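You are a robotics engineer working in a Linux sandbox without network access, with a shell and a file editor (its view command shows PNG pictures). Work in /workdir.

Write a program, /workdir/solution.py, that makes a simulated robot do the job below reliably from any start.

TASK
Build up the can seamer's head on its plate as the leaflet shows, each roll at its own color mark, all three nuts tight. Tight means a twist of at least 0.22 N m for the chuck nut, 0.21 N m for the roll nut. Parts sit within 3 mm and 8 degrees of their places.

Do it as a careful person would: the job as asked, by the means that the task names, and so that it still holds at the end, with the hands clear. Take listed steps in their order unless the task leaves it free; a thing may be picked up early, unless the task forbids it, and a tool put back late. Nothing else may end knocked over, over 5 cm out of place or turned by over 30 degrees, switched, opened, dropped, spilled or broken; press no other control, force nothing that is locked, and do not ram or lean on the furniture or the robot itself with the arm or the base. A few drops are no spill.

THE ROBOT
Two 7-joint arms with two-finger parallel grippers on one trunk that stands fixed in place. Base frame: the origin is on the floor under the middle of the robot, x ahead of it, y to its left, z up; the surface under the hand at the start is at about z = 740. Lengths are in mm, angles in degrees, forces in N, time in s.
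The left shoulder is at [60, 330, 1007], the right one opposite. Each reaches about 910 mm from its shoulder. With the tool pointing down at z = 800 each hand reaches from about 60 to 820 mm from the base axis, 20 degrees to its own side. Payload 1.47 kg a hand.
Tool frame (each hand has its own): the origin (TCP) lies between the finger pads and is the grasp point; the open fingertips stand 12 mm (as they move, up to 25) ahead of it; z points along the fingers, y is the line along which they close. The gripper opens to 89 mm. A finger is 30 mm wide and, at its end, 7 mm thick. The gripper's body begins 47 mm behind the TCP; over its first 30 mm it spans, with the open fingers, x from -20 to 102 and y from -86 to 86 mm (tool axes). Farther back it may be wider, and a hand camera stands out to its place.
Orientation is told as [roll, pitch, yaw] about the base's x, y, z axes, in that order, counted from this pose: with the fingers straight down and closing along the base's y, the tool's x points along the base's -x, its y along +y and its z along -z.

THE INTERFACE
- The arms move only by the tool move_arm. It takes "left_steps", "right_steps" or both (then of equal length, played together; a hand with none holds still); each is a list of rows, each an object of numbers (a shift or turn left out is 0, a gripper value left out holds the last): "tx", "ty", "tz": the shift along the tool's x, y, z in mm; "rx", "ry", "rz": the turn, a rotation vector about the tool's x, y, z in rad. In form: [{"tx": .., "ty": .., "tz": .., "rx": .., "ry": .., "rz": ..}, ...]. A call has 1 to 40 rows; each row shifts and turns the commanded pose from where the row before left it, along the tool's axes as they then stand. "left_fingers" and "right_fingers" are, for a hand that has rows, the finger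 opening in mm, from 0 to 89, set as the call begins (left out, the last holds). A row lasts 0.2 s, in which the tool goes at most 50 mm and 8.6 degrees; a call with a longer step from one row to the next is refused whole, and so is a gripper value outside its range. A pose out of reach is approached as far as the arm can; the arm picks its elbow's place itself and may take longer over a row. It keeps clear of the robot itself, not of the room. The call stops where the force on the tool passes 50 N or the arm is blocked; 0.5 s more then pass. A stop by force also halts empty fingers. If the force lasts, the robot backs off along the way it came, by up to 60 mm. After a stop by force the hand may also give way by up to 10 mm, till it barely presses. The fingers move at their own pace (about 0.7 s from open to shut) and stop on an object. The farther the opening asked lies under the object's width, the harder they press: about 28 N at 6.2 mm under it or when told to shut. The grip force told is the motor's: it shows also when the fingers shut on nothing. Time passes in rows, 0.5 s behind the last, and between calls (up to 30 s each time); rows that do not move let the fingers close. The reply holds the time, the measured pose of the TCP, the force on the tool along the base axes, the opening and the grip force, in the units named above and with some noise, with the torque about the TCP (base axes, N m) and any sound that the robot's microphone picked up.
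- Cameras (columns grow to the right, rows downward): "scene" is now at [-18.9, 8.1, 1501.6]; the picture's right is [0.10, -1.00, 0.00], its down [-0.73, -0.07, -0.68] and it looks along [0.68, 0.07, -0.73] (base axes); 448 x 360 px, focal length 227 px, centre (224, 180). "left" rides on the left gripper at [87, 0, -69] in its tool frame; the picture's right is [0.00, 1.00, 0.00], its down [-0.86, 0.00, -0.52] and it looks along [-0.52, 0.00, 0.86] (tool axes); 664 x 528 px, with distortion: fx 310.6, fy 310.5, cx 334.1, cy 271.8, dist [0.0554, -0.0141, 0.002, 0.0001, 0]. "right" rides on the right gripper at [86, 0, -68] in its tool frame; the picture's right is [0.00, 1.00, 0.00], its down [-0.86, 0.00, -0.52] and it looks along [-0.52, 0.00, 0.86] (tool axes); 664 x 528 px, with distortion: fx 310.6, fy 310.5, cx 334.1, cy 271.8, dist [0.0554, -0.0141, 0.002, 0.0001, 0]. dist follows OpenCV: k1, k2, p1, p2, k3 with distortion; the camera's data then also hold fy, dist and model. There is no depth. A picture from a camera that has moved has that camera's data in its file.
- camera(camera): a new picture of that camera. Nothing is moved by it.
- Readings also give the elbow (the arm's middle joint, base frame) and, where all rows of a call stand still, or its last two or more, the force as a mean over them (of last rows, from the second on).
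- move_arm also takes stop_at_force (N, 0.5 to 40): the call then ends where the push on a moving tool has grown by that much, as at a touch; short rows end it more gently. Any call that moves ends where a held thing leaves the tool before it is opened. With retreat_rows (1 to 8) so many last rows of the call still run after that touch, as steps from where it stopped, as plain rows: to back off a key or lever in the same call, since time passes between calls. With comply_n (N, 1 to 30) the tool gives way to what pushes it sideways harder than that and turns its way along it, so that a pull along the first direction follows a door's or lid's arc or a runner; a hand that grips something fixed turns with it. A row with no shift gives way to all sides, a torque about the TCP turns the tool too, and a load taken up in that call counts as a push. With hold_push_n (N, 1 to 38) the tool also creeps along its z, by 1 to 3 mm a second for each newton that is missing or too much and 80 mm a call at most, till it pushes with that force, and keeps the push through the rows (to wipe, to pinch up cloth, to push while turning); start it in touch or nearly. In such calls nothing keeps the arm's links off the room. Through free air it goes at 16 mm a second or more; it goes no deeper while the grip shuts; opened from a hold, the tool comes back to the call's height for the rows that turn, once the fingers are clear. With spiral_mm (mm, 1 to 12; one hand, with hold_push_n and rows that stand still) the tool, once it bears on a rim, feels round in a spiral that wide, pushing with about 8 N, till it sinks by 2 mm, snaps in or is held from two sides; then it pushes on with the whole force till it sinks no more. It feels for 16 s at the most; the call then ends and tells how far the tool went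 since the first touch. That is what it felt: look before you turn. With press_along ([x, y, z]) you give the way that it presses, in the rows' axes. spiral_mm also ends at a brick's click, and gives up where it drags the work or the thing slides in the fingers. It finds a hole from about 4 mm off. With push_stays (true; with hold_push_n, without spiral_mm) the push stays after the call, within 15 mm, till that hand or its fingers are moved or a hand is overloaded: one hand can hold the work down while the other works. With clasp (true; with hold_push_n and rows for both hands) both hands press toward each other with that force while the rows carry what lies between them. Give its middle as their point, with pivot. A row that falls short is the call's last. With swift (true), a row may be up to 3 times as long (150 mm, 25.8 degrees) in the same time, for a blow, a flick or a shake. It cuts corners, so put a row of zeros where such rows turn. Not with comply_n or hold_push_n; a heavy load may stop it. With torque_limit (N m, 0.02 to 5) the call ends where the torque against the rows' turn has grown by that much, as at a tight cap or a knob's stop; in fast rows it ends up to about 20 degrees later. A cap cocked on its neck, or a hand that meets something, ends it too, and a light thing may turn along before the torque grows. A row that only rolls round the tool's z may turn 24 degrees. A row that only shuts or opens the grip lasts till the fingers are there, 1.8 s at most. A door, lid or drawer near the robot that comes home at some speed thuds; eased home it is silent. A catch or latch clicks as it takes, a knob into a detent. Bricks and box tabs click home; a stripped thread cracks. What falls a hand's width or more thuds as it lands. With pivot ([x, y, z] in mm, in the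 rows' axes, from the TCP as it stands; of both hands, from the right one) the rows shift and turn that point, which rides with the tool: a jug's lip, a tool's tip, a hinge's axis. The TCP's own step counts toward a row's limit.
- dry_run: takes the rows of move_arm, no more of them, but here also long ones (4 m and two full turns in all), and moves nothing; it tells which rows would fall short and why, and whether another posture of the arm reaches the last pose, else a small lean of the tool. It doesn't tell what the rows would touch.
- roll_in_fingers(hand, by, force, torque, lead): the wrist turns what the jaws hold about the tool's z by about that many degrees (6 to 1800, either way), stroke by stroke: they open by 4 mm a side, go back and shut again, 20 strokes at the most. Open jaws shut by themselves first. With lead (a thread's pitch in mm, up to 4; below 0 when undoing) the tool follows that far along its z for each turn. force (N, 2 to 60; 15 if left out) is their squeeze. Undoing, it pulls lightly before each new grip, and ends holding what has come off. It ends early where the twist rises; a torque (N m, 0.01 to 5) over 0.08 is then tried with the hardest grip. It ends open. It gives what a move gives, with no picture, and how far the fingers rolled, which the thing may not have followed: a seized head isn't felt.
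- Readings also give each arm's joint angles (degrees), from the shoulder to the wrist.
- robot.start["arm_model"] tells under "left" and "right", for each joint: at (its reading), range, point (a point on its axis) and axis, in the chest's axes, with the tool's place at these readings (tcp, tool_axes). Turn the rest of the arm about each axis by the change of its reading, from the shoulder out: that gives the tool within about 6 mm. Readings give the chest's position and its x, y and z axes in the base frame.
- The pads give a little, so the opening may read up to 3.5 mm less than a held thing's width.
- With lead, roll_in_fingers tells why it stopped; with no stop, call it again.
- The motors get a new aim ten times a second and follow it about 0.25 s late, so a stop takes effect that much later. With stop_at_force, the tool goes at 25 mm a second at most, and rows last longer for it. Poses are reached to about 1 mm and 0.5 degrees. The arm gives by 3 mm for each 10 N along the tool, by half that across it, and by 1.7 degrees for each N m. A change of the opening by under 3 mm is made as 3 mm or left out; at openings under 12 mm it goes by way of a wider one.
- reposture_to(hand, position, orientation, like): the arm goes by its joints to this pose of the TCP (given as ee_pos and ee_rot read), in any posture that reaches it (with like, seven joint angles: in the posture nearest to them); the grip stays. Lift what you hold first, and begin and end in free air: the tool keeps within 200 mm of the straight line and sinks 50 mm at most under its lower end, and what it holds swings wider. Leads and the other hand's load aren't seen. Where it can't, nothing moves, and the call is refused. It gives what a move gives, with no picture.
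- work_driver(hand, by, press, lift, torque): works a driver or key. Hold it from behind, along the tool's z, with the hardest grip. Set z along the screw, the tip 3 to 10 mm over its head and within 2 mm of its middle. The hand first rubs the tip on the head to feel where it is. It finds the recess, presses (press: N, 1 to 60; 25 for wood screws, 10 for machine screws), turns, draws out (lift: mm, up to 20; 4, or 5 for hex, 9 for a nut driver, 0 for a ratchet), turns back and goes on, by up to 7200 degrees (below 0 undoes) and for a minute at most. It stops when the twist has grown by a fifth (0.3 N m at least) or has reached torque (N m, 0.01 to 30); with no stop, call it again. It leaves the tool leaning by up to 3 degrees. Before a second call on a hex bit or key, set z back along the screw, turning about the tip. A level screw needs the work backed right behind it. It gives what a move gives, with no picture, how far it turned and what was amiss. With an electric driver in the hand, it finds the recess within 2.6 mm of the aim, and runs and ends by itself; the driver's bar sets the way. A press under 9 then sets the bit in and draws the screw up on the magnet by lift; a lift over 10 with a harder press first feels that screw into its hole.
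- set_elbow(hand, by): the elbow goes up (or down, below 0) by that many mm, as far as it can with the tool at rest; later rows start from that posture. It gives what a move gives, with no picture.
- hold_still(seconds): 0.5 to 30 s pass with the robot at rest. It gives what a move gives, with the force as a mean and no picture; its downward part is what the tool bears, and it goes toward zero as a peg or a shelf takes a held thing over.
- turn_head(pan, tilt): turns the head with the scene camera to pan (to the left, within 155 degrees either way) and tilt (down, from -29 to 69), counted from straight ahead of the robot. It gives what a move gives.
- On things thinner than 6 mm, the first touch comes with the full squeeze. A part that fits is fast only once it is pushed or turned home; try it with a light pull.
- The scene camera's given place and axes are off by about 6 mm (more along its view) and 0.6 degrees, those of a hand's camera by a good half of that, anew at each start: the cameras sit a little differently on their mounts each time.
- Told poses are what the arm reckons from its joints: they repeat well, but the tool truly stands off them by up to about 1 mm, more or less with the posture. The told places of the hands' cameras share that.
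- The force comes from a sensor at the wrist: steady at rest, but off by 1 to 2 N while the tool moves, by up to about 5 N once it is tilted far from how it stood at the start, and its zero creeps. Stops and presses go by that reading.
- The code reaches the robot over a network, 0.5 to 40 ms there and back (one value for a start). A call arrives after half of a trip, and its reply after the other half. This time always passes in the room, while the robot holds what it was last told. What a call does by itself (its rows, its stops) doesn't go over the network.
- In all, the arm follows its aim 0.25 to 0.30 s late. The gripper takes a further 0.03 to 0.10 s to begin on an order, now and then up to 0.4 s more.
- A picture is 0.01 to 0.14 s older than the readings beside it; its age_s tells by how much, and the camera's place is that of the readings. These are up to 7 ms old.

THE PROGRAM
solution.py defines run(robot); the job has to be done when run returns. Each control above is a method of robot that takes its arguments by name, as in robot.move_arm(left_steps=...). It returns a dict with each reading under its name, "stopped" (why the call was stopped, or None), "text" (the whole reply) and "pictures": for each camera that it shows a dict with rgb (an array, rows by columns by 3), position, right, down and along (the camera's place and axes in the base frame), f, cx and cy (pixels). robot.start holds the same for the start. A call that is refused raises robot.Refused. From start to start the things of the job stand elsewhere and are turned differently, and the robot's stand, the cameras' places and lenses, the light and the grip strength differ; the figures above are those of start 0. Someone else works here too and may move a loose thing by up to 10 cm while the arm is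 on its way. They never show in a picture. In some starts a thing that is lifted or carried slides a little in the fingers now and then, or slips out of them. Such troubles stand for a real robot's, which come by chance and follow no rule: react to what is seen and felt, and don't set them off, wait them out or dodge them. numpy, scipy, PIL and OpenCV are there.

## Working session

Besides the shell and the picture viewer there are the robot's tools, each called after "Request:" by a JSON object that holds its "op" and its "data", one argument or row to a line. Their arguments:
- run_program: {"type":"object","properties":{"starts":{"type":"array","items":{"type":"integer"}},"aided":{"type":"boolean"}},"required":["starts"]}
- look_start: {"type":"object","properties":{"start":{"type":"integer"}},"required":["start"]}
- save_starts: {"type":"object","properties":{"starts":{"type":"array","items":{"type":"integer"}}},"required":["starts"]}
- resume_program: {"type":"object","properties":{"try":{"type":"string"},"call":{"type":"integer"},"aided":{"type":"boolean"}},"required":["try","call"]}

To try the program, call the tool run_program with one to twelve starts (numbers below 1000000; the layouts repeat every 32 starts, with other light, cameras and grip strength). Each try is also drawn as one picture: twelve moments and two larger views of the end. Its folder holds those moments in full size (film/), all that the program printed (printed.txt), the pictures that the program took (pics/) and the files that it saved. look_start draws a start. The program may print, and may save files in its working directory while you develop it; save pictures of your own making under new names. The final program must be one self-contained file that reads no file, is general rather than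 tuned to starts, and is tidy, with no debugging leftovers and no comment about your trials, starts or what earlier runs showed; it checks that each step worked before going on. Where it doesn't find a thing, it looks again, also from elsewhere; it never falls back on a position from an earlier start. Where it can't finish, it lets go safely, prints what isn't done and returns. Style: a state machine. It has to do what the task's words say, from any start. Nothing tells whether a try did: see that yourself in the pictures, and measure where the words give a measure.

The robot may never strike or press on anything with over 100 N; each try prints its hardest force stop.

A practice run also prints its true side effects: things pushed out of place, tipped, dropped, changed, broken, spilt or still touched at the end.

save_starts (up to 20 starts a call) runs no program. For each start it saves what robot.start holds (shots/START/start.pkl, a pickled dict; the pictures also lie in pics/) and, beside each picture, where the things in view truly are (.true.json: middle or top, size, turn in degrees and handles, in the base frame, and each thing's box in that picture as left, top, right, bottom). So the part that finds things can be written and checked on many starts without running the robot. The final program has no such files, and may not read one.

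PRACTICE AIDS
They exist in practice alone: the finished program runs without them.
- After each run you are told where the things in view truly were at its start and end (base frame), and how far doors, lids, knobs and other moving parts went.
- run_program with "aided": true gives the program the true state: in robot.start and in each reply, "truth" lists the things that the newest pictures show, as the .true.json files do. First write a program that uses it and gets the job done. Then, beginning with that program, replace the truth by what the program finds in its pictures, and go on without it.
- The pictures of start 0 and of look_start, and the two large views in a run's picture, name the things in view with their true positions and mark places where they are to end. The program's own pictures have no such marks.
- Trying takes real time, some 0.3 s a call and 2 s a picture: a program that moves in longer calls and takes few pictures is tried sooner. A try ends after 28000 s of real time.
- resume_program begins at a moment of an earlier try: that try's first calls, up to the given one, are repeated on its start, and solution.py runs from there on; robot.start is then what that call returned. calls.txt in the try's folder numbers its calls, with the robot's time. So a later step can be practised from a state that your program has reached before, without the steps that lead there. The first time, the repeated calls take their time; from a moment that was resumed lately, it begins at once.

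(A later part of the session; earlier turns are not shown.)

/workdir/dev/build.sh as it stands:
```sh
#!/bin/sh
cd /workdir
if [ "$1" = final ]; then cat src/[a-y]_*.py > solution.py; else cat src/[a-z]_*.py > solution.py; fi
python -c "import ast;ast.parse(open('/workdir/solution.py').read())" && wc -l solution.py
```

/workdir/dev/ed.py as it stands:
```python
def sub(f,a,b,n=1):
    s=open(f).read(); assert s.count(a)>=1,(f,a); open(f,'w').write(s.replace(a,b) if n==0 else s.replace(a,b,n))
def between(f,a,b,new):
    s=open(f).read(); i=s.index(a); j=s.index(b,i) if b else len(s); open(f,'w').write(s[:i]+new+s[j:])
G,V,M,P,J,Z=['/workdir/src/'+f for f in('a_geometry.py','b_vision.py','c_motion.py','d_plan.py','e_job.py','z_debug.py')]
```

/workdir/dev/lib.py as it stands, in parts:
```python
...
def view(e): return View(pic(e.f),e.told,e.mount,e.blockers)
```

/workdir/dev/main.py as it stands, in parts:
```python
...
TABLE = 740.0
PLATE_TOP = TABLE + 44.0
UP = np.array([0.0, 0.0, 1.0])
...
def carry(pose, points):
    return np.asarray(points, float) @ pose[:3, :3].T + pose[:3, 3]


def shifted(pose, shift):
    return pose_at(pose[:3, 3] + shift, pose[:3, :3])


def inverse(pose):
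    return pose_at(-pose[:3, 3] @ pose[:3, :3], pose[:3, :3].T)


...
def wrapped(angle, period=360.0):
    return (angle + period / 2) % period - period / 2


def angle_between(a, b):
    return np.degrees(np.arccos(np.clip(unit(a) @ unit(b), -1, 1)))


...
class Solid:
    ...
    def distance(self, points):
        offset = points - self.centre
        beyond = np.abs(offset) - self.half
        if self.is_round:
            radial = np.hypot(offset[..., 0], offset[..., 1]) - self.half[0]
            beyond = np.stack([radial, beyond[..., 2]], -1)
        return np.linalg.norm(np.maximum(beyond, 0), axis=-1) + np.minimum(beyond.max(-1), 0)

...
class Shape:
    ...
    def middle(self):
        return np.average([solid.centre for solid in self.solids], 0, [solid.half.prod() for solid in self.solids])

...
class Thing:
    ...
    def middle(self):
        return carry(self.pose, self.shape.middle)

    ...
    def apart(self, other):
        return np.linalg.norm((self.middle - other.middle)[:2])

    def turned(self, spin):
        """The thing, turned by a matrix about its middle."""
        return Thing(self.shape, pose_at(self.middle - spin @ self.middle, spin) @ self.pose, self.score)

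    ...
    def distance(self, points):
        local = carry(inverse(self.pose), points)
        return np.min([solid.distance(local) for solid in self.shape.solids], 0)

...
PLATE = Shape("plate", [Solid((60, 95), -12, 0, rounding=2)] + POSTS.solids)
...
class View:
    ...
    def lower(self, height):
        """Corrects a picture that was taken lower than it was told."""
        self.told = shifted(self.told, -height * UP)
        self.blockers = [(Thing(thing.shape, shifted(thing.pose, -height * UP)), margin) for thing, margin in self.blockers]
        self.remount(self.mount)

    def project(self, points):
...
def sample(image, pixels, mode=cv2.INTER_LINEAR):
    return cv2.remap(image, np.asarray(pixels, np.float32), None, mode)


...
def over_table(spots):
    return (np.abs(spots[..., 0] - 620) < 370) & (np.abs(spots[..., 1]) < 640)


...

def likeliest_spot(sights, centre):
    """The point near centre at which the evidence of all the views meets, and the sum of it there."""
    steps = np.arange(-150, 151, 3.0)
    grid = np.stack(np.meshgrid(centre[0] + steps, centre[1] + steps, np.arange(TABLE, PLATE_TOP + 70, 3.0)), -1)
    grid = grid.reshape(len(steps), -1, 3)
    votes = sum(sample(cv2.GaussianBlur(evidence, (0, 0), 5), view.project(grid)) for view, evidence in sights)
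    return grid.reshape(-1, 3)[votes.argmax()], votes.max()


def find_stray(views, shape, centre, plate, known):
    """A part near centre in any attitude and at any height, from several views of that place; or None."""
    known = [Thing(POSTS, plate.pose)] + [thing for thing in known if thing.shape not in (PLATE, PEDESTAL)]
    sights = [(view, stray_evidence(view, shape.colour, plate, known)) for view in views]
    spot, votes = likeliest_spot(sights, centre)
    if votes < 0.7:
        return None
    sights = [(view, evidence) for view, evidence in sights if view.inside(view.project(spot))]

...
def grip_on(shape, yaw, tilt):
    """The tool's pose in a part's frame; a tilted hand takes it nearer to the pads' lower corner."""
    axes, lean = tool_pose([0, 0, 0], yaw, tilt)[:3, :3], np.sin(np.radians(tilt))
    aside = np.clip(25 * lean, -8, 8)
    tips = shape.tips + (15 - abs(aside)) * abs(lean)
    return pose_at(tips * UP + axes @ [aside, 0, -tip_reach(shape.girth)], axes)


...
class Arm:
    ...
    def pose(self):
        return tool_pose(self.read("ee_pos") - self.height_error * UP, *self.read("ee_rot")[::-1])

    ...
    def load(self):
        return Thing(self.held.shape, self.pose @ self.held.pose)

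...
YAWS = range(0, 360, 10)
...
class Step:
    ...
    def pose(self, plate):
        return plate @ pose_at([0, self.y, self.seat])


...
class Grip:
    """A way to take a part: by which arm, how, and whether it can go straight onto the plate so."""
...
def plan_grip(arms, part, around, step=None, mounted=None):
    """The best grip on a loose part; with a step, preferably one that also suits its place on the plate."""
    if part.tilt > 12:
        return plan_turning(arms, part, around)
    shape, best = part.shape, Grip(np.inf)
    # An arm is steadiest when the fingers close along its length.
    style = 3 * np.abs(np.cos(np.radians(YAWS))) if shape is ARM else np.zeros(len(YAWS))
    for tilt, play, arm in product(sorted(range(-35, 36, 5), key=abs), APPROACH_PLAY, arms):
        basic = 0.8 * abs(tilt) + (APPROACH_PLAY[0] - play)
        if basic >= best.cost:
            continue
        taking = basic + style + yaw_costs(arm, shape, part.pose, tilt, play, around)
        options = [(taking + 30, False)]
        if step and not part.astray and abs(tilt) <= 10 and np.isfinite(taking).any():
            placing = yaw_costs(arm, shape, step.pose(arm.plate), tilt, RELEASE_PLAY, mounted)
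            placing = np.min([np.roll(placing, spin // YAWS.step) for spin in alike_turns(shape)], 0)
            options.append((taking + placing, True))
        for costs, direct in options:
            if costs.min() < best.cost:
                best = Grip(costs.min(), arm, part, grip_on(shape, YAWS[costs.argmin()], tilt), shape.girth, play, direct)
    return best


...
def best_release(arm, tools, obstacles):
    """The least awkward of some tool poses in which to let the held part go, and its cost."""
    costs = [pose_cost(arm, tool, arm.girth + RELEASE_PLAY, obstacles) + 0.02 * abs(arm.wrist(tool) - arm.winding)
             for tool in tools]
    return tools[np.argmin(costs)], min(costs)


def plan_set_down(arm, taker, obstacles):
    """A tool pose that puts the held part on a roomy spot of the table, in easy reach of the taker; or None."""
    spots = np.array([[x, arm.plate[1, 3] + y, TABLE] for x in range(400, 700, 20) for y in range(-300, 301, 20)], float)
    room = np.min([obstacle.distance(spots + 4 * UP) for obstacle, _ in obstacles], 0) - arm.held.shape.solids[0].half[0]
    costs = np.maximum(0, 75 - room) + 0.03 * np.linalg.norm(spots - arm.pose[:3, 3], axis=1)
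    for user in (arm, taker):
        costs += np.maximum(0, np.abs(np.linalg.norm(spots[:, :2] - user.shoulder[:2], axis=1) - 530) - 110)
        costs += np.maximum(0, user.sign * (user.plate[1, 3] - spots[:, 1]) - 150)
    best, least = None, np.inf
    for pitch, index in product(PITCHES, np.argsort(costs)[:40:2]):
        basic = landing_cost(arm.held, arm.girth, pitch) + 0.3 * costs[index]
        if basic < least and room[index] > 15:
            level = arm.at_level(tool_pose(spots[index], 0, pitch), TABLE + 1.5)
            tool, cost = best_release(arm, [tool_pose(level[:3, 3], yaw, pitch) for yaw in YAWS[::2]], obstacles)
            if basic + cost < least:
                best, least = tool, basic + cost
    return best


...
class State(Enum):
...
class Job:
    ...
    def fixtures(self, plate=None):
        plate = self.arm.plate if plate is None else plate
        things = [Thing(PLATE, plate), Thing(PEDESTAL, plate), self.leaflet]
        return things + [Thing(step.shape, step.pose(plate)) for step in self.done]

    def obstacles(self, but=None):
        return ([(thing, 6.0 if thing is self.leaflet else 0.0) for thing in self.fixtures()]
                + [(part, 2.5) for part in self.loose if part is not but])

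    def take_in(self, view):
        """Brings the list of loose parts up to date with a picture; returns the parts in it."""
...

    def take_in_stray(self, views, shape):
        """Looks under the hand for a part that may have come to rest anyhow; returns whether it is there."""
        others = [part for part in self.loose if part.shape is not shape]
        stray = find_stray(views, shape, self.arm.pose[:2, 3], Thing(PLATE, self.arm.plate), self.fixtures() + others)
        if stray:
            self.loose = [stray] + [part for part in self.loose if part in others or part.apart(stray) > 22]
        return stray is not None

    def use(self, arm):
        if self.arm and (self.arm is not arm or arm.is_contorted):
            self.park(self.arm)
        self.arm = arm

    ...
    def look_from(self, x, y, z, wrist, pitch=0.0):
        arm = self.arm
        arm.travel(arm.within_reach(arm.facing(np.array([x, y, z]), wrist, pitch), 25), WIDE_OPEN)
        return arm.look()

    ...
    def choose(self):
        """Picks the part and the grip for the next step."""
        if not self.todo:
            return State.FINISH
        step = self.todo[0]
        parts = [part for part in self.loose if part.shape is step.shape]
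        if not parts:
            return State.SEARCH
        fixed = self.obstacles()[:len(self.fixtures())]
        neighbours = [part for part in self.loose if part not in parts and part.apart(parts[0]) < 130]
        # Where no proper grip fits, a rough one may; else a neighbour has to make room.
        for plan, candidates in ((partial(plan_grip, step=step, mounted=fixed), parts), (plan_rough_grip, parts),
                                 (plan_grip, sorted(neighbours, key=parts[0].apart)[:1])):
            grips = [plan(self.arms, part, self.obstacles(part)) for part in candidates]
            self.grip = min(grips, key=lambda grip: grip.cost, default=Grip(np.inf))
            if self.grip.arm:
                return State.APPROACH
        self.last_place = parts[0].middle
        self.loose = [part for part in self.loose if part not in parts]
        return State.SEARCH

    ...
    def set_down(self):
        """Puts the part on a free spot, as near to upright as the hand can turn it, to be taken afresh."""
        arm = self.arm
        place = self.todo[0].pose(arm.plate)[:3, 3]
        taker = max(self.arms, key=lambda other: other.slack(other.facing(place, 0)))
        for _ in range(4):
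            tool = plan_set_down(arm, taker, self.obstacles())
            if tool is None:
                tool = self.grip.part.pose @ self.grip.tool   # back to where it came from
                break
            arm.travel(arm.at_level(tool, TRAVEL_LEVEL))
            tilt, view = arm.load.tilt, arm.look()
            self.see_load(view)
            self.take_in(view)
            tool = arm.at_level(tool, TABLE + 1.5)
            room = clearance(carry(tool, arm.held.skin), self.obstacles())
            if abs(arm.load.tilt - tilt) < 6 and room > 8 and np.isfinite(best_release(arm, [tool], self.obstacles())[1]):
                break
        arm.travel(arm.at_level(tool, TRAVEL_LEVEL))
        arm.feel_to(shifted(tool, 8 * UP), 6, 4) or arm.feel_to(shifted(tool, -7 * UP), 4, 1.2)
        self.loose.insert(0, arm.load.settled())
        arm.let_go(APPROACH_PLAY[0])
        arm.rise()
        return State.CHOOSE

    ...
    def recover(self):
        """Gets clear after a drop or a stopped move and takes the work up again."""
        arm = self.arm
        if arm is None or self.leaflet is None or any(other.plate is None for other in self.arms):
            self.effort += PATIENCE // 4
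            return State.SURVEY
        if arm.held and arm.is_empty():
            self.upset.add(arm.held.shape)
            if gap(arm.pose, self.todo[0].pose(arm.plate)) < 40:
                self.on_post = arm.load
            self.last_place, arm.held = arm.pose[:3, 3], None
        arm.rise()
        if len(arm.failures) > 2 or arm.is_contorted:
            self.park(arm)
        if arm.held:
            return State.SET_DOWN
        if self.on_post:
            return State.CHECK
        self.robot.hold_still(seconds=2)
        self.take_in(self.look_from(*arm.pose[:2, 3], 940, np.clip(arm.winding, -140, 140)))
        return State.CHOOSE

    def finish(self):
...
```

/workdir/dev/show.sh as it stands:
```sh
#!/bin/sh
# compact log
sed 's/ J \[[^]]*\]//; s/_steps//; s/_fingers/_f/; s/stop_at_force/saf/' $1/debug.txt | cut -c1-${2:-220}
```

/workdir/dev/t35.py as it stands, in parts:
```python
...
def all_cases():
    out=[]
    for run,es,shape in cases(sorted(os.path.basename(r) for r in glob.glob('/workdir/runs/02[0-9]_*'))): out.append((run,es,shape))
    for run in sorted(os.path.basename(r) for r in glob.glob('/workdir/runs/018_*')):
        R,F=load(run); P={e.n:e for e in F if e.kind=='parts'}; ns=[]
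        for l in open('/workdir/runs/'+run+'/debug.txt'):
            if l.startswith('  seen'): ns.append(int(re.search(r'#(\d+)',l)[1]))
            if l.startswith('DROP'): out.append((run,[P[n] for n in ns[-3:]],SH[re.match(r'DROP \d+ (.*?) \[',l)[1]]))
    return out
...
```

```bash
cd /workdir/dev; python - <<'E'
from ed import *
between(J,'    def take_in_stray(','    def use(','''    def take_in_stray(self, views, shape):
        """Looks under the hand for a part that may have come to rest anyhow; returns whether it is there."""
        plate, placed = Thing(PLATE, self.arm.plate), [part for part in self.loose if part.shape is not shape]
        while stray := find_stray(views, shape, self.arm.pose[:2, 3], plate, self.fixtures() + placed):
            same = [part for part in self.loose if part not in placed and not part.astray and part.matches(stray)]
            if not same:
                self.loose = [stray] + [part for part in self.loose if part in placed or part.apart(stray) > 22]
                return True
            placed += same
        return False

''')
sub(G,'''    def turned(self, spin):''','''    def matches(self, other):
        """Whether two sightings show a thing in the same place and attitude."""
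        skew = wrapped(angle_between(self.pose[:3, 2], other.pose[:3, 2]), 180 if self.shape.two_faced else 360)
        return np.linalg.norm(self.middle - other.middle) < 5 and abs(skew) < 10

    def turned(self, spin):''')
sub(J,'''        if not parts:
            return State.SEARCH
        fixed =''','''        if not parts:
            return State.SEARCH
        parts = [part for part in parts if part.middle[2] > PLATE_TOP] or parts
        fixed =''')
sub(J,'''        """Picks the part and the grip for the next step."""''','''        """Picks the part and the grip for the next step; one that lies on the plate comes first."""''')
sub(J,'''        self.robot.hold_still(seconds=2)
        self.take_in(self.look_from(*arm.pose[:2, 3], 940, np.clip(arm.winding, -140, 140)))
        return State.CHOOSE
''','''        self.robot.hold_still(seconds=2)
        return State.SEARCH
''')
E
./build.sh; cd ..; awk 'length>120{print FILENAME": "FNR": "length}' src/[a-e]*.py; grep -n "SEARCH\|!!" runs/021_start132/debug.txt | tail -12; dev/show.sh runs/021_start132 200 | grep -v '^    #' | awk '/INJECT roll nut/{f=1} f' | grep -v TILTED | head -60 | tail -42
```

```text
1712 solution.py
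src/b_vision.py: 29: 124
src/d_plan.py: 108: 122
src/d_plan.py: 195: 121
src/d_plan.py: 196: 121
src/e_job.py: 306: 122
393:SEARCH bushing #266 t829
424:SEARCH bushing #288 t884
472:SEARCH bushing #320 t970
690:SEARCH thrust collar #457 t1344
837:SEARCH roll nut #543 t1660
889:SEARCH roll nut #572 t1746
986:SEARCH roll nut #632 t1899
1018:SEARCH roll nut #649 t1950
1114:SEARCH roll nut #706 t2104
1199:SEARCH roll nut #756 t2231
1231:SEARCH roll nut #773 t2282
1326:SEARCH roll nut #829 t2431
  seen #558 []
  seen #560 []
  seen #562 []
  stray None
  seen #565 []
  seen #567 []
  seen #569 []
  stray ('roll nut', array([269., -66., 819.]), 39, np.float64(0.66))
CHOOSE roll nut #569 t1729
  grip left roll nut [273.14 -65.92 813.33] cost 8 [-179.07   15.      0.  ] False 
APPROACH roll nut #569 t1729
  seen #572 []
CHOOSE roll nut #572 t1746
  grip left roll nut [273.14 -65.92 813.33] cost 8 [-179.07   15.      0.  ] False 
SEARCH roll nut #572 t1746
  seen #576 []
  seen #578 []
  seen #580 []
  stray None
  seen #582 []
  seen #584 []
  seen #586 []
  stray None
  seen #588 []
  seen #590 []
  seen #592 []
  stray None
  seen #595 []
  seen #597 []
  seen #599 []
  stray None
  seen #603 []
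  seen #605 []
  seen #607 []
  stray None
  seen #609 []
  seen #611 []
  seen #613 []
  stray None
  seen #616 []
  seen #618 []
  seen #620 []
```

```bash
cd /workdir/dev; python - <<'E'
from ed import *
between(V,'def likeliest_spot(','def find_stray(','''def likeliest_spot(sights, centre, plate):
    """The point near centre, on the table or over the plate, with the most evidence in all the views, and its sum."""
    steps = np.arange(-150, 151, 3.0)
    grid = np.stack(np.meshgrid(centre[0] + steps, centre[1] + steps, np.arange(TABLE, PLATE_TOP + 70, 3.0)), -1)
    grid = grid.reshape(len(steps), -1, 3)
    votes = sum(sample(cv2.GaussianBlur(evidence, (0, 0), 5), view.project(grid)) for view, evidence in sights)
    over_plate = (np.abs(carry(inverse(plate.pose), grid)[..., :2]) < [80, 115]).all(-1)
    votes *= over_plate | (over_table(grid) & (grid[..., 2] < TABLE + 40))
    return grid.reshape(-1, 3)[votes.argmax()], votes.max()


''')
sub(V,'likeliest_spot(sights, centre)\n','likeliest_spot(sights, centre, plate)\n')
sub(V,'''        self.blockers = [(Thing(thing.shape, shifted(thing.pose, -height * UP)), margin) for thing, margin in self.blockers]
''','''        self.blockers = [(replace(thing, pose=shifted(thing.pose, -height * UP)), margin)
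                         for thing, margin in self.blockers]
''')
sub(P,'''                best = Grip(costs.min(), arm, part, grip_on(shape, YAWS[costs.argmin()], tilt), shape.girth, play, direct)
''','''                tool = grip_on(shape, YAWS[costs.argmin()], tilt)
                best = Grip(costs.min(), arm, part, tool, shape.girth, play, direct)
''')
sub(P,'''    spots = np.array([[x, arm.plate[1, 3] + y, TABLE] for x in range(400, 700, 20) for y in range(-300, 301, 20)], float)
    room = np.min([obstacle.distance(spots + 4 * UP) for obstacle, _ in obstacles], 0) - arm.held.shape.solids[0].half[0]
''','''    spots = np.array([[x, arm.plate[1, 3] + y, TABLE] for x, y in product(range(400, 700, 20), range(-300, 301, 20))])
    room = np.min([obstacle.distance(spots + 4 * UP) for obstacle, _ in obstacles], 0)
    room -= arm.held.shape.solids[0].half[0]
''')
sub(J,'''            if abs(arm.load.tilt - tilt) < 6 and room > 8 and np.isfinite(best_release(arm, [tool], self.obstacles())[1]):
''','''            cost = best_release(arm, [tool], self.obstacles())[1]
            if abs(arm.load.tilt - tilt) < 6 and room > 8 and np.isfinite(cost):
''')
E
./build.sh; sed -i 's/02\[0-9\]_\*/020_*/' t35.py; timeout 570 python t35.py | cut -c1-190
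```

```text
1718 solution.py
 0 020_start100 chuck spacer    4s truth []
 1 020_start101 roll arm       21s truth [([752.0, -17.0, 764.0], 136)] found [752. -17. 764.] T135 1.09 0 ERR 0
 2 020_start102 roll arm       19s truth [([681.0, -155.0, 838.0], 36)] found [ 680. -155.  839.] T36 1.03 0 ERR 1
 3 020_start103 gold roll       7s truth [([640.0, 42.0, 821.0], 67)] found [640.  41. 822.] T68 0.84 0 ERR 1
 4 020_start104 roll nut        3s truth []
 5 020_start105 roll arm       21s truth [([499.0, 289.0, 784.0], 0)] found [499. 289. 785.] T0 1.01 0 ERR 1
 6 020_start109 roll arm       22s truth [([647.0, 77.0, 830.0], 12), ([748.0, 44.0, 791.0], 30)] found [647.  77. 830.] T12 1.15 0 ERR 0
 7 020_start110 chuck spacer    0s truth []
 8 020_start99 chuck spacer    5s truth [([789.0, 39.0, 758.0], 90)] found [790.  40. 758.] T89 0.98 0 ERR 1
 9 020_start99 thrust collar   0s truth []
10 018_start64 roll arm        0s truth []
11 018_start64 bushing         0s truth []
12 018_start64 gold roll       7s truth [([632.0, 89.0, 792.0], 180)] found [631.  90. 792.] T5 1.07 0 ERR 2
13 018_start66 seaming chuck   8s truth [([594.0, 78.0, 792.0], 0)] found [594.  78. 793.] T1 1.01 0 ERR 1
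14 018_start66 chuck nut       5s truth [([625.0, 18.0, 801.0], 90)] found [626.  17. 801.] T89 1.21 0 ERR 1
15 018_start66 roll arm       20s truth []
16 018_start66 roll arm       21s truth [([663.0, 37.0, 814.0], 0)] found [663.  36. 815.] T0 1.07 0 ERR 1
17 018_start66 bushing         5s truth [([618.0, 134.0, 795.0], 0)] found [618. 133. 796.] T0 1.01 0 ERR 1
18 018_start67 seaming chuck   0s truth []
19 018_start67 roll arm       22s truth [([643.0, 204.0, 791.0], 29)] found [643. 205. 792.] T28 1.02 0 ERR 1
20 018_start67 roll arm       22s truth [([700.0, -97.0, 755.0], 90)] found [643. 204. 791.] T28 1.09 0 ERR 309
21 018_start67 bushing         5s truth [([628.0, 121.0, 795.0], 0)] found [628. 121. 796.] T1 1.07 0 ERR 1
22 018_start68 roll nut        4s truth [([585.0, 226.0, 747.0], 180)] found [585. 226. 747.] T8 1.01 0 ERR 0
23 018_start68 roll nut        4s truth [] found [585. 226. 748.] T3 1.00 0
24 018_start69 bushing         0s truth [([650.0, 47.0, 751.0], 103)]
25 018_start69 bushing         5s truth [([650.0, 47.0, 751.0], 103), ([598.0, -55.0, 795.0], 104)] found [597. -54. 795.] T102 0.98 0 ERR 2
26 018_start69 gold roll       6s truth [([632.0, -7.0, 818.0], 114)] found [631.  -5. 819.] T61 0.71 0 ERR 2
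27 018_start69 blue roll       6s truth [([601.0, -58.0, 807.0], 53)] found [601. -59. 807.] T52 0.98 0 ERR 1
28 018_start69 thrust collar   0s truth []
29 018_start70 gold roll       0s truth []
30 018_start70 blue roll       0s truth []
31 018_start70 thrust collar   4s truth [([636.0, -65.0, 788.0], 0)] found [637. -65. 788.] T1 1.22 0 ERR 1
32 018_start70 thrust collar   4s truth [([638.0, -64.0, 796.0], 0), ([636.0, -65.0, 788.0], 0)] found [637. -64. 797.] T1 1.12 0 ERR 1
33 018_start70 roll nut        3s truth [([740.0, 0.0, 754.0], 90)]
34 018_start71 roll arm        0s truth []
35 018_start71 roll arm       21s truth [([641.0, -35.0, 822.0], 9)] found [641. -36. 823.] T9 1.10 0 ERR 1
36 018_start71 bushing         5s truth [([610.0, 39.0, 795.0], 104)] found [611.  39. 795.] T103 1.02 0 ERR 1
37 018_start71 gold roll       6s truth [([645.0, 64.0, 792.0], 0)] found [645.  64. 792.] T1 1.06 0 ERR 0
38 018_start73 thrust collar   0s truth []
39 018_start73 thrust collar   4s truth []
40 018_start73 roll nut        4s truth []
41 018_start73 roll nut        4s truth []
```

```bash
cd /workdir; rm -rf /tmp/src_v5; cp -r src /tmp/src_v5; dev/build.sh
```

```text
1718 solution.py
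```

Request:
{"op": "run_program", "data": {
  "starts": [140,141,142,143,160,161,162,163,164,165,166,167],
  "aided": true
}}

```text
start 140: the program ran to its end; ended at 1112 s after 316 calls; force stops 0; side effects: none; picture: runs/022_start140/film.png
truly, at the start (base frame, mm): chuck spacer middle [608.0, 326.0, 749.0], turned 136.0 degrees; seaming chuck middle [477.0, 150.0, 748.0], turned 71.0 degrees; roll arm middle [464.0, 420.0, 770.0], turned 56.0 degrees; bronze bushing middle [759.0, 27.0, 751.0], turned 100.0 degrees; gold seaming roll middle [659.0, -59.0, 748.0], turned -133.0 degrees; thrust collar middle [766.0, 191.0, 744.0], turned 20.0 degrees; roll arm middle [779.0, -329.0, 770.0], turned -151.0 degrees; bronze bushing middle [423.0, -45.0, 751.0], turned -75.0 degrees; blue seaming roll middle [708.0, 259.0, 748.0], turned 89.0 degrees; thrust collar middle [481.0, 18.0, 744.0], turned 175.0 degrees; chuck nut middle [544.0, -197.0, 748.0], turned -20.0 degrees; roll nut middle [679.0, 429.0, 747.0], turned 172.0 degrees; roll nut middle [643.0, -174.0, 747.0], turned -75.0 degrees
truly, at the end (base frame, mm): chuck spacer middle [640.0, 110.0, 793.0], turned 116.0 degrees; seaming chuck middle [640.0, 110.0, 811.0], turned 90.0 degrees; roll arm middle [640.0, 168.0, 814.0], turned -91.0 degrees; gold seaming roll middle [639.0, 169.0, 811.0], turned -174.0 degrees; thrust collar middle [640.0, 52.0, 825.0], turned 6.0 degrees; roll arm middle [640.0, 52.0, 814.0], turned -91.0 degrees; blue seaming roll middle [640.0, 52.0, 811.0], turned 14.0 degrees; thrust collar middle [639.0, 168.0, 825.0], turned -155.0 degrees; chuck nut middle [640.0, 110.0, 828.0], turned -16.0 degrees; roll nut middle [640.0,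 168.0, 836.0], turned 140.0 degrees; roll nut middle [640.0, 52.0, 836.0], turned -67.0 degrees
The head is built up and its three nuts are tight.
calls 316 t 1112.4

start 141: the program ran to its end; ended at 1220 s after 348 calls; force stops 0; side effects: none; picture: runs/022_start141/film.png
truly, at the start (base frame, mm): chuck spacer middle [568.0, 174.0, 749.0], turned -44.0 degrees; seaming chuck middle [464.0, 129.0, 748.0], turned -21.0 degrees; roll arm middle [663.0, 428.0, 770.0], turned -173.0 degrees; bronze bushing middle [651.0, 170.0, 751.0], turned 144.0 degrees; gold seaming roll middle [797.0, -186.0, 748.0], turned -52.0 degrees; thrust collar middle [555.0, 236.0, 744.0], turned 68.0 degrees; roll arm middle [462.0, -45.0, 770.0], turned -162.0 degrees; bronze bushing middle [618.0, -118.0, 751.0], turned 15.0 degrees; blue seaming roll middle [674.0, 301.0, 748.0], turned -61.0 degrees; thrust collar middle [467.0, -175.0, 744.0], turned -103.0 degrees; chuck nut middle [586.0, -266.0, 748.0], turned -98.0 degrees; roll nut middle [484.0, 348.0, 747.0], turned 15.0 degrees; roll nut middle [673.0, -163.0, 747.0], turned 69.0 degrees
truly, at the end (base frame, mm): seaming chuck middle [640.0, 10.0, 811.0], turned 0.0 degrees; roll arm middle [640.0, 68.0, 814.0], turned -91.0 degrees; gold seaming roll middle [640.0, 68.0, 811.0], turned -43.0 degrees; thrust collar middle [640.0, 68.0, 825.0], turned 57.0 degrees; roll arm middle [640.0, -48.0, 814.0], turned -91.0 degrees; blue seaming roll middle [641.0, -48.0, 811.0], turned -125.0 degrees; thrust collar middle [640.0, -48.0, 825.0], turned -84.0 degrees; chuck nut middle [640.0, 10.0, 828.0], turned -95.0 degrees; roll nut middle [640.0, 68.0, 836.0], turned -38.0 degrees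; roll nut middle [640.0, -48.0, 836.0], turned 66.0 degrees
FIT: the roll arm slipped out
PICK: the roll nut slipped out
The head is built up and its three nuts are tight.
calls 348 t 1220.2

start 142: the program ran to its end; ended at 1105 s after 317 calls; force stops 0; side effects: none; picture: runs/022_start142/film.png
truly, at the start (base frame, mm): chuck spacer middle [476.0, 115.0, 749.0], turned -133.0 degrees; seaming chuck middle [596.0, -168.0, 748.0], turned 18.0 degrees; roll arm middle [773.0, -130.0, 770.0], turned -170.0 degrees; bronze bushing middle [744.0, 257.0, 751.0], turned -128.0 degrees; gold seaming roll middle [693.0, -254.0, 748.0], turned 177.0 degrees; thrust collar middle [575.0, 318.0, 744.0], turned 125.0 degrees; roll arm middle [565.0, -277.0, 770.0], turned -7.0 degrees; bronze bushing middle [624.0, 105.0, 751.0], turned 52.0 degrees; blue seaming roll middle [724.0, 149.0, 748.0], turned 110.0 degrees; thrust collar middle [764.0, -339.0, 744.0], turned 89.0 degrees; chuck nut middle [482.0, -127.0, 748.0], turned -120.0 degrees; roll nut middle [440.0, 220.0, 747.0], turned -96.0 degrees; roll nut middle [655.0, -427.0, 747.0], turned -63.0 degrees
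truly, at the end (base frame, mm): seaming chuck middle [640.0, -40.0, 811.0], turned 89.0 degrees; roll arm middle [640.0, -98.0, 814.0], turned -91.0 degrees; gold seaming roll middle [640.0, 18.0, 811.0], turned -135.0 degrees; thrust collar middle [640.0, 18.0, 825.0], turned 84.0 degrees; roll arm middle [640.0, 18.0, 814.0], turned -91.0 degrees; blue seaming roll middle [640.0, -99.0, 811.0], turned 78.0 degrees; thrust collar middle [640.0, -98.0, 825.0], turned 138.0 degrees; chuck nut middle [640.0, -40.0, 828.0], turned -115.0 degrees; roll nut middle [640.0, -98.0, 836.0], turned -178.0 degrees; roll nut middle [640.0, 18.0, 836.0], turned -35.0 degrees
PICK: the fingers missed the thrust collar
The head is built up and its three nuts are tight.
calls 317 t 1104.9

start 143: the program ran to its end; ended at 1092 s after 317 calls; force stops 0; side effects: none; picture: runs/022_start143/film.png
truly, at the start (base frame, mm): chuck spacer middle [594.0, -66.0, 749.0], turned 162.0 degrees; seaming chuck middle [771.0, -330.0, 748.0], turned 69.0 degrees; roll arm middle [764.0, -11.0, 770.0], turned -175.0 degrees; bronze bushing middle [766.0, 320.0, 751.0], turned -118.0 degrees; gold seaming roll middle [783.0, -244.0, 748.0], turned 140.0 degrees; thrust collar middle [601.0, 301.0, 744.0], turned 1.0 degrees; roll arm middle [723.0, -116.0, 770.0], turned -110.0 degrees; bronze bushing middle [515.0, 115.0, 751.0], turned 125.0 degrees; blue seaming roll middle [690.0, 204.0, 748.0], turned -131.0 degrees; thrust collar middle [479.0, -288.0, 744.0], turned -74.0 degrees; chuck nut middle [639.0, -236.0, 748.0], turned 4.0 degrees; roll nut middle [623.0, 226.0, 747.0], turned -93.0 degrees; roll nut middle [595.0, -383.0, 747.0], turned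 38.0 degrees
truly, at the end (base frame, mm): seaming chuck middle [640.0, 60.0, 811.0], turned 90.0 degrees; roll arm middle [640.0, 2.0, 814.0], turned -91.0 degrees; gold seaming roll middle [640.0, 118.0, 811.0], turned 179.0 degrees; thrust collar middle [640.0, 117.0, 825.0], turned -10.0 degrees; roll arm middle [640.0, 118.0, 814.0], turned -91.0 degrees; blue seaming roll middle [640.0, 1.0, 811.0], turned -153.0 degrees; thrust collar middle [640.0, 2.0, 825.0], turned -45.0 degrees; chuck nut middle [640.0, 60.0, 828.0], turned 7.0 degrees; roll nut middle [640.0, 118.0, 836.0], turned -114.0 degrees; roll nut middle [640.0, 2.0, 836.0], turned 66.0 degrees
The head is built up and its three nuts are tight.
calls 317 t 1092.3

start 160: the program ran to its end; ended at 1106 s after 329 calls; force stops 0; side effects: none; picture: runs/022_start160/film.png
truly, at the start (base frame, mm): chuck spacer middle [524.0, -104.0, 749.0], turned 45.0 degrees; seaming chuck middle [564.0, -362.0, 748.0], turned 4.0 degrees; roll arm middle [429.0, 36.0, 770.0], turned -98.0 degrees; bronze bushing middle [636.0, 250.0, 751.0], turned -24.0 degrees; gold seaming roll middle [630.0, -192.0, 748.0], turned -147.0 degrees; thrust collar middle [441.0, 159.0, 744.0], turned 124.0 degrees; roll arm middle [750.0, -83.0, 770.0], turned -55.0 degrees; bronze bushing middle [545.0, -272.0, 751.0], turned -47.0 degrees; blue seaming roll middle [721.0, 135.0, 748.0], turned 19.0 degrees; thrust collar middle [675.0, -361.0, 744.0], turned -97.0 degrees; chuck nut middle [459.0, -159.0, 748.0], turned -26.0 degrees; roll nut middle [639.0, 373.0, 747.0], turned -62.0 degrees; roll nut middle [699.0, -189.0, 747.0], turned -44.0 degrees
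truly, at the end (base frame, mm): seaming chuck middle [640.0, 10.0, 811.0], turned 4.0 degrees; roll arm middle [640.0, 68.0, 814.0], turned -91.0 degrees; gold seaming roll middle [639.0, 67.0, 811.0], turned -107.0 degrees; thrust collar middle [640.0, 68.0, 825.0], turned 134.0 degrees; roll arm middle [640.0, -48.0, 814.0], turned -91.0 degrees; blue seaming roll middle [639.0, -47.0, 811.0], turned -53.0 degrees; thrust collar middle [640.0, -48.0, 825.0], turned -60.0 degrees; chuck nut middle [640.0, 10.0, 828.0], turned -22.0 degrees; roll nut middle [640.0, 68.0, 836.0], turned -105.0 degrees; roll nut middle [640.0, -48.0, 836.0], turned -44.0 degrees
PICK: the bushing slipped out
The head is built up and its three nuts are tight.
calls 329 t 1105.5

start 161: the program ran to its end; ended at 1196 s after 356 calls; force stops 0; side effects: none; picture: runs/022_start161/film.png
truly, at the start (base frame, mm): chuck spacer middle [747.0, 196.0, 749.0], turned 15.0 degrees; seaming chuck middle [577.0, -225.0, 748.0], turned 137.0 degrees; roll arm middle [552.0, -8.0, 770.0], turned 83.0 degrees; bronze bushing middle [759.0, 350.0, 751.0], turned -111.0 degrees; gold seaming roll middle [788.0, -156.0, 748.0], turned 96.0 degrees; thrust collar middle [623.0, 326.0, 744.0], turned 132.0 degrees; roll arm middle [548.0, 104.0, 770.0], turned 29.0 degrees; bronze bushing middle [790.0, -91.0, 751.0], turned -144.0 degrees; blue seaming roll middle [837.0, 317.0, 748.0], turned 164.0 degrees; thrust collar middle [694.0, -63.0, 744.0], turned 172.0 degrees; chuck nut middle [688.0, -150.0, 748.0], turned 169.0 degrees; roll nut middle [594.0, 442.0, 747.0], turned 145.0 degrees; roll nut middle [546.0, -136.0, 747.0], turned 176.0 degrees
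truly, at the end (base frame, mm): chuck spacer middle [690.0, 60.0, 793.0], turned 6.0 degrees; seaming chuck middle [690.0, 60.0, 811.0], turned 180.0 degrees; roll arm middle [690.0, 2.0, 814.0], turned -91.0 degrees; gold seaming roll middle [691.0, 119.0, 811.0], turned 105.0 degrees; thrust collar middle [690.0, 118.0, 825.0], turned 121.0 degrees; roll arm middle [690.0, 118.0, 814.0], turned -91.0 degrees; blue seaming roll middle [690.0, 3.0, 811.0], turned 94.0 degrees; thrust collar middle [690.0, 2.0, 825.0], turned 171.0 degrees; chuck nut middle [690.0, 60.0, 828.0], turned 164.0 degrees; roll nut middle [690.0, 118.0, 836.0], turned 103.0 degrees; roll nut middle [690.0, 2.0, 836.0], turned -178.0 degrees
The head is built up and its three nuts are tight.
calls 356 t 1196.4

start 162: the program ran to its end; ended at 1362 s after 417 calls; force stops 0; side effects: none; picture: runs/022_start162/film.png
truly, at the start (base frame, mm): chuck spacer middle [514.0, -2.0, 749.0], turned 65.0 degrees; seaming chuck middle [442.0, 144.0, 748.0], turned 143.0 degrees; roll arm middle [708.0, 205.0, 770.0], turned -81.0 degrees; bronze bushing middle [608.0, 211.0, 751.0], turned -74.0 degrees; gold seaming roll middle [648.0, -78.0, 748.0], turned -164.0 degrees; thrust collar middle [639.0, 347.0, 744.0], turned -134.0 degrees; roll arm middle [751.0, -11.0, 770.0], turned 114.0 degrees; bronze bushing middle [729.0, 106.0, 751.0], turned 40.0 degrees; blue seaming roll middle [791.0, 314.0, 748.0], turned -85.0 degrees; thrust collar middle [593.0, -151.0, 744.0], turned 22.0 degrees; chuck nut middle [668.0, -205.0, 748.0], turned 162.0 degrees; roll nut middle [677.0, 267.0, 747.0], turned -83.0 degrees; roll nut middle [582.0, -366.0, 747.0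], turned -75.0 degrees
truly, at the end (base frame, mm): seaming chuck middle [640.0, 60.0, 811.0], turned -180.0 degrees; roll arm middle [640.0, 118.0, 814.0], turned -91.0 degrees; gold seaming roll middle [640.0, 118.0, 811.0], turned -156.0 degrees; thrust collar middle [639.0, 118.0, 825.0], turned -145.0 degrees; roll arm middle [640.0, 2.0, 814.0], turned -91.0 degrees; blue seaming roll middle [640.0, 2.0, 811.0], turned -136.0 degrees; thrust collar middle [640.0, 2.0, 825.0], turned 40.0 degrees; chuck nut middle [640.0, 60.0, 828.0], turned 159.0 degrees; roll nut middle [640.0, 118.0, 836.0], turned -105.0 degrees; roll nut middle [640.0, 2.0, 836.0], turned -58.0 degrees
PICK: the chuck nut slipped out
PICK: the bushing slipped out
The head is built up and its three nuts are tight.
calls 417 t 1361.6

start 163: the program ran to its end; ended at 1260 s after 375 calls; force stops 0; side effects: none; picture: runs/022_start163/film.png
truly, at the start (base frame, mm): chuck spacer middle [743.0, 48.0, 749.0], turned 142.0 degrees; seaming chuck middle [459.0, 17.0, 748.0], turned 94.0 degrees; roll arm middle [575.0, 231.0, 770.0], turned -107.0 degrees; bronze bushing middle [519.0, 60.0, 751.0], turned 95.0 degrees; gold seaming roll middle [732.0, -132.0, 748.0], turned -113.0 degrees; thrust collar middle [573.0, 320.0, 744.0], turned -41.0 degrees; roll arm middle [586.0, -306.0, 770.0], turned 88.0 degrees; bronze bushing middle [497.0, -69.0, 751.0], turned 40.0 degrees; blue seaming roll middle [689.0, 230.0, 748.0], turned 100.0 degrees; thrust collar middle [347.0, -158.0, 744.0], turned -81.0 degrees; chuck nut middle [495.0, -147.0, 748.0], turned 47.0 degrees; roll nut middle [545.0, 455.0, 747.0], turned -63.0 degrees; roll nut middle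 [578.0, -219.0, 747.0], turned -175.0 degrees
truly, at the end (base frame, mm): chuck spacer middle [640.0, 60.0, 793.0], turned 144.0 degrees; seaming chuck middle [641.0, 59.0, 811.0], turned 90.0 degrees; roll arm middle [640.0, 118.0, 814.0], turned -91.0 degrees; gold seaming roll middle [640.0, 119.0, 811.0], turned -84.0 degrees; thrust collar middle [640.0, 118.0, 825.0], turned -62.0 degrees; roll arm middle [640.0, 2.0, 814.0], turned -91.0 degrees; blue seaming roll middle [640.0, 2.0, 811.0], turned 48.0 degrees; thrust collar middle [640.0, 2.0, 825.0], turned -82.0 degrees; chuck nut middle [640.0, 60.0, 828.0], turned 39.0 degrees; roll nut middle [640.0, 118.0, 836.0], turned -104.0 degrees; roll nut middle [640.0, 2.0, 836.0], turned -139.0 degrees
PICK: the blue roll slipped out
PICK: the roll nut slipped out
The head is built up and its three nuts are tight.
calls 375 t 1260.2

start 164: the program ran to its end; ended at 1357 s after 386 calls; force stops 0; side effects: none; picture: runs/022_start164/film.png
truly, at the start (base frame, mm): chuck spacer middle [517.0, 341.0, 749.0], turned -91.0 degrees; seaming chuck middle [557.0, -55.0, 748.0], turned 152.0 degrees; roll arm middle [613.0, 270.0, 770.0], turned -164.0 degrees; bronze bushing middle [482.0, 253.0, 751.0], turned 4.0 degrees; gold seaming roll middle [640.0, -86.0, 748.0], turned -59.0 degrees; thrust collar middle [825.0, 420.0, 744.0], turned 44.0 degrees; roll arm middle [682.0, -231.0, 770.0], turned 118.0 degrees; bronze bushing middle [659.0, -158.0, 751.0], turned -43.0 degrees; blue seaming roll middle [706.0, 323.0, 748.0], turned 54.0 degrees; thrust collar middle [396.0, 14.0, 744.0], turned -168.0 degrees; chuck nut middle [452.0, -109.0, 748.0], turned 95.0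 degrees; roll nut middle [505.0, 453.0, 747.0], turned 59.0 degrees; roll nut middle [558.0, -198.0, 747.0], turned 158.0 degrees
truly, at the end (base frame, mm): chuck spacer middle [640.0, 110.0, 793.0], turned -112.0 degrees; seaming chuck middle [640.0, 110.0, 811.0], turned -179.0 degrees; roll arm middle [640.0, 168.0, 814.0], turned -91.0 degrees; gold seaming roll middle [640.0, 169.0, 811.0], turned -80.0 degrees; thrust collar middle [640.0, 51.0, 825.0], turned -6.0 degrees; roll arm middle [640.0, 52.0, 814.0], turned -91.0 degrees; blue seaming roll middle [640.0, 51.0, 811.0], turned -7.0 degrees; thrust collar middle [640.0, 168.0, 825.0], turned -140.0 degrees; chuck nut middle [640.0, 110.0, 828.0], turned 90.0 degrees; roll nut middle [640.0, 168.0, 836.0], turned 21.0 degrees; roll nut middle [640.0, 52.0, 836.0], turned -125.0 degrees
PICK: the roll arm slipped out
PICK: the roll nut slipped out
The head is built up and its three nuts are tight.
calls 386 t 1356.8

start 165: the program ran to its end; ended at 1135 s after 340 calls; force stops 0; side effects: none; picture: runs/022_start165/film.png
truly, at the start (base frame, mm): chuck spacer middle [532.0, 94.0, 749.0], turned -161.0 degrees; seaming chuck middle [387.0, -282.0, 748.0], turned -152.0 degrees; roll arm middle [726.0, 107.0, 770.0], turned 18.0 degrees; bronze bushing middle [457.0, 105.0, 751.0], turned -1.0 degrees; gold seaming roll middle [643.0, -280.0, 748.0], turned -117.0 degrees; thrust collar middle [685.0, -155.0, 744.0], turned 15.0 degrees; roll arm middle [505.0, -115.0, 770.0], turned -41.0 degrees; bronze bushing middle [511.0, 10.0, 751.0], turned -141.0 degrees; blue seaming roll middle [639.0, 132.0, 748.0], turned 101.0 degrees; thrust collar middle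 [563.0, -315.0, 744.0], turned 11.0 degrees; chuck nut middle [480.0, -221.0, 748.0], turned 175.0 degrees; roll nut middle [562.0, 167.0, 747.0], turned 155.0 degrees; roll nut middle [595.0, -430.0, 747.0], turned 62.0 degrees
truly, at the end (base frame, mm): chuck spacer middle [640.0, -40.0, 793.0], turned -171.0 degrees; seaming chuck middle [640.0, -41.0, 811.0], turned -91.0 degrees; roll arm middle [640.0, -98.0, 814.0], turned -91.0 degrees; gold seaming roll middle [640.0, 17.0, 811.0], turned -58.0 degrees; thrust collar middle [640.0, -99.0, 825.0], turned 14.0 degrees; roll arm middle [640.0, 18.0, 814.0], turned -91.0 degrees; blue seaming roll middle [640.0, -98.0, 811.0], turned -38.0 degrees; chuck nut middle [640.0, -40.0, 828.0], turned 170.0 degrees; roll nut middle [640.0, -98.0, 836.0], turned 122.0 degrees; roll nut middle [640.0, 18.0, 836.0], turned 93.0 degrees
PICK: the fingers missed the blue roll
The head is built up and its three nuts are tight.
calls 340 t 1134.7

start 166: the program ran to its end; ended at 1285 s after 379 calls; force stops 0; side effects: none; picture: runs/022_start166/film.png
truly, at the start (base frame, mm): chuck spacer middle [514.0, 60.0, 749.0], turned -144.0 degrees; seaming chuck middle [523.0, -64.0, 748.0], turned 68.0 degrees; roll arm middle [743.0, 126.0, 770.0], turned 27.0 degrees; bronze bushing middle [795.0, -133.0, 751.0], turned 54.0 degrees; gold seaming roll middle [770.0, -251.0, 748.0], turned 96.0 degrees; thrust collar middle [752.0, 252.0, 744.0], turned -167.0 degrees; roll arm middle [722.0, -518.0, 770.0], turned -30.0 degrees; bronze bushing middle [610.0, -462.0, 751.0], turned 68.0 degrees; blue seaming roll middle [843.0, 166.0, 748.0], turned 121.0 degrees; thrust collar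 middle [642.0, -281.0, 744.0], turned 32.0 degrees; chuck nut middle [564.0, -328.0, 748.0], turned 102.0 degrees; roll nut middle [622.0, 117.0, 747.0], turned -104.0 degrees; roll nut middle [755.0, -393.0, 747.0], turned -68.0 degrees
truly, at the end (base frame, mm): seaming chuck middle [690.0, -91.0, 811.0], turned 90.0 degrees; roll arm middle [690.0, -148.0, 814.0], turned -91.0 degrees; gold seaming roll middle [689.0, -32.0, 811.0], turned 145.0 degrees; roll arm middle [690.0, -32.0, 814.0], turned -91.0 degrees; blue seaming roll middle [690.0, -148.0, 811.0], turned 112.0 degrees; roll nut middle [690.0, -148.0, 836.0], turned -129.0 degrees
PICK: the fingers missed the roll nut
The head is built up and its three nuts are tight.
calls 379 t 1284.9

start 167: the program ran to its end; ended at 1063 s after 315 calls; force stops 0; side effects: none; picture: runs/022_start167/film.png
truly, at the start (base frame, mm): chuck spacer middle [386.0, 255.0, 749.0], turned 115.0 degrees; seaming chuck middle [435.0, -224.0, 748.0], turned 36.0 degrees; roll arm middle [513.0, 226.0, 770.0], turned -55.0 degrees; bronze bushing middle [748.0, 126.0, 751.0], turned 47.0 degrees; gold seaming roll middle [649.0, -177.0, 748.0], turned -137.0 degrees; thrust collar middle [673.0, 176.0, 744.0], turned 165.0 degrees; roll arm middle [446.0, 123.0, 770.0], turned -110.0 degrees; bronze bushing middle [546.0, -340.0, 751.0], turned -145.0 degrees; blue seaming roll middle [773.0, 195.0, 748.0], turned 81.0 degrees; thrust collar middle [465.0, -36.0, 744.0], turned -180.0 degrees; chuck nut middle [559.0, -277.0, 748.0], turned 44.0 degrees; roll nut middle [617.0, 294.0, 747.0], turned -53.0 degrees; roll nut middle [646.0, -310.0, 747.0], turned 51.0 degrees
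truly, at the end (base frame, mm): chuck spacer middle [640.0, 10.0, 793.0], turned 96.0 degrees; seaming chuck middle [640.0, 10.0, 811.0], turned 90.0 degrees; roll arm middle [640.0, 68.0, 814.0], turned -91.0 degrees; gold seaming roll middle [640.0, 68.0, 811.0], turned -88.0 degrees; thrust collar middle [640.0, -48.0, 825.0], turned 144.0 degrees; roll arm middle [640.0, -48.0, 814.0], turned -91.0 degrees; blue seaming roll middle [640.0, -49.0, 811.0], turned 40.0 degrees; thrust collar middle [640.0, 68.0, 825.0], turned -149.0 degrees; chuck nut middle [640.0, 10.0, 828.0], turned 52.0 degrees; roll nut middle [640.0, 68.0, 836.0], turned -82.0 degrees
The head is built up and its three nuts are tight.
calls 315 t 1062.8
```

```bash
cd /workdir; cat > dev/nat_sum.py <<'E'
import sys,re
for run in sys.argv[1:]:
    line=''; last=None
    for l in open(run+'/debug.txt'):
        if l.startswith('  TILTED'):
            t=[(a[0][:12],round(a[2],-1)) for a in eval(l[9:])]
            if t and t!=last: line+=str(t)+' '; last=t
        elif re.match('[A-Z_]+ ',l):
            line+={'SURVEY':'V','SET_DOWN':'D','SEARCH':'S','CHOOSE':'','APPROACH':'a','PICK':'p','FIT':'F','CHECK':'c','TIGHTEN':'T','RECOVER':'R','FINISH':'.'}.get(l.split()[0],l.split()[0])
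        elif l.startswith('  !!'): line+='!('+l[5:].strip()[9:40]+')'
        elif l.startswith('  twist'): line+='('+l.split()[1][:4]+')'
        elif l.startswith('  stray') and 'None' not in l: line+='*'
    print(run[-4:],line.replace('apFc','|'))
E
python dev/nat_sum.py runs/022_*
```

```text
t140 V|||TcTcT(0.34)c|||apD||||||TcTcT(0.37)c|TcTcT(0.33)c.
t141 V|||TcTcT(0.37)c|apF!(he roll arm slipped out)RS*|||apD||||ap!(he roll nut slipped out)RS*|TcTcT(0.34)c|TcTcT(0.36)c.
t142 V|||TcTcT(0.31)c|||||||ap!(the fingers missed the thrust c)RS||TcTcT(0.33)c|TcTcT(0.35)c.
t143 V|apF[('seaming chuc', 0)] c|TcTcT(0.31)c|apD[('roll arm', 0)] ||||||||TcTcT(0.33)c|TcTcT(0.32)c.
t160 V|||TcTcT(0.32)c|||ap!(he bushing slipped out)RS*||||||TcTcT(0.38)c|TcTcT(0.26)c.
t161 V|||TcTcT(0.33)c|||apD[('bronze bushi', 0)] |apD|apD[('blue seaming', 0)] ||||TcTcT(0.31)c|TcTcT(0.27)c.
t162 V||ap!(he chuck nut slipped out)RS*|TcTcT(0.35)c|apD[('roll arm', 10)] |ap!(he bushing slipped out)RS[('bronze bushi', 100)] **apD[('bronze bushi', 100), ('bronze bushi', 0)] a[('bronze bushi', 100)] pFcapD[('bronze bushi', 20)] ||||||TcTcT(0.28)c|TcTcT(0.22)cT(0.29)c.
t163 VS|||TcTcT(0.31)c|||||ap!(he blue roll slipped out)RS*||||TcTcT(0.31)cap!(he roll nut slipped out)RS[('roll nut', 90)] *apD[('roll nut', 160)] a[('roll nut', 180)] pFcpD[('roll nut', 100)] a|TcTcT(0.32)c.
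t164 V|||TcTcT(0.39)cap!(he roll arm slipped out)RS*|||||||apD[('thrust colla', 0)] ||TcTcT(0.32)cap!(he roll nut slipped out)RS[('roll nut', 180)] *|pD[('roll nut', 100)] a[('roll nut', 90)] apD[('roll nut', 20)] |TcTcT(0.33)c.
t165 VS|||TcTcT(0.31)c|||||ap!(the fingers missed the blue rol)RSa||||TcTcT(0.27)c|TcTcT(0.27)c.
t166 V|||TcTcT(0.33)c|apD||apD||apD[('blue seaming', 0)] ||apD||TcTcT(0.33)capDap!(the fingers missed the roll nut)RS|TcTcT(0.31)c.
t167 V|||TcTcT(0.27)c|||||||||TcTcT(0.34)c|TcTcT(0.30)c.
```

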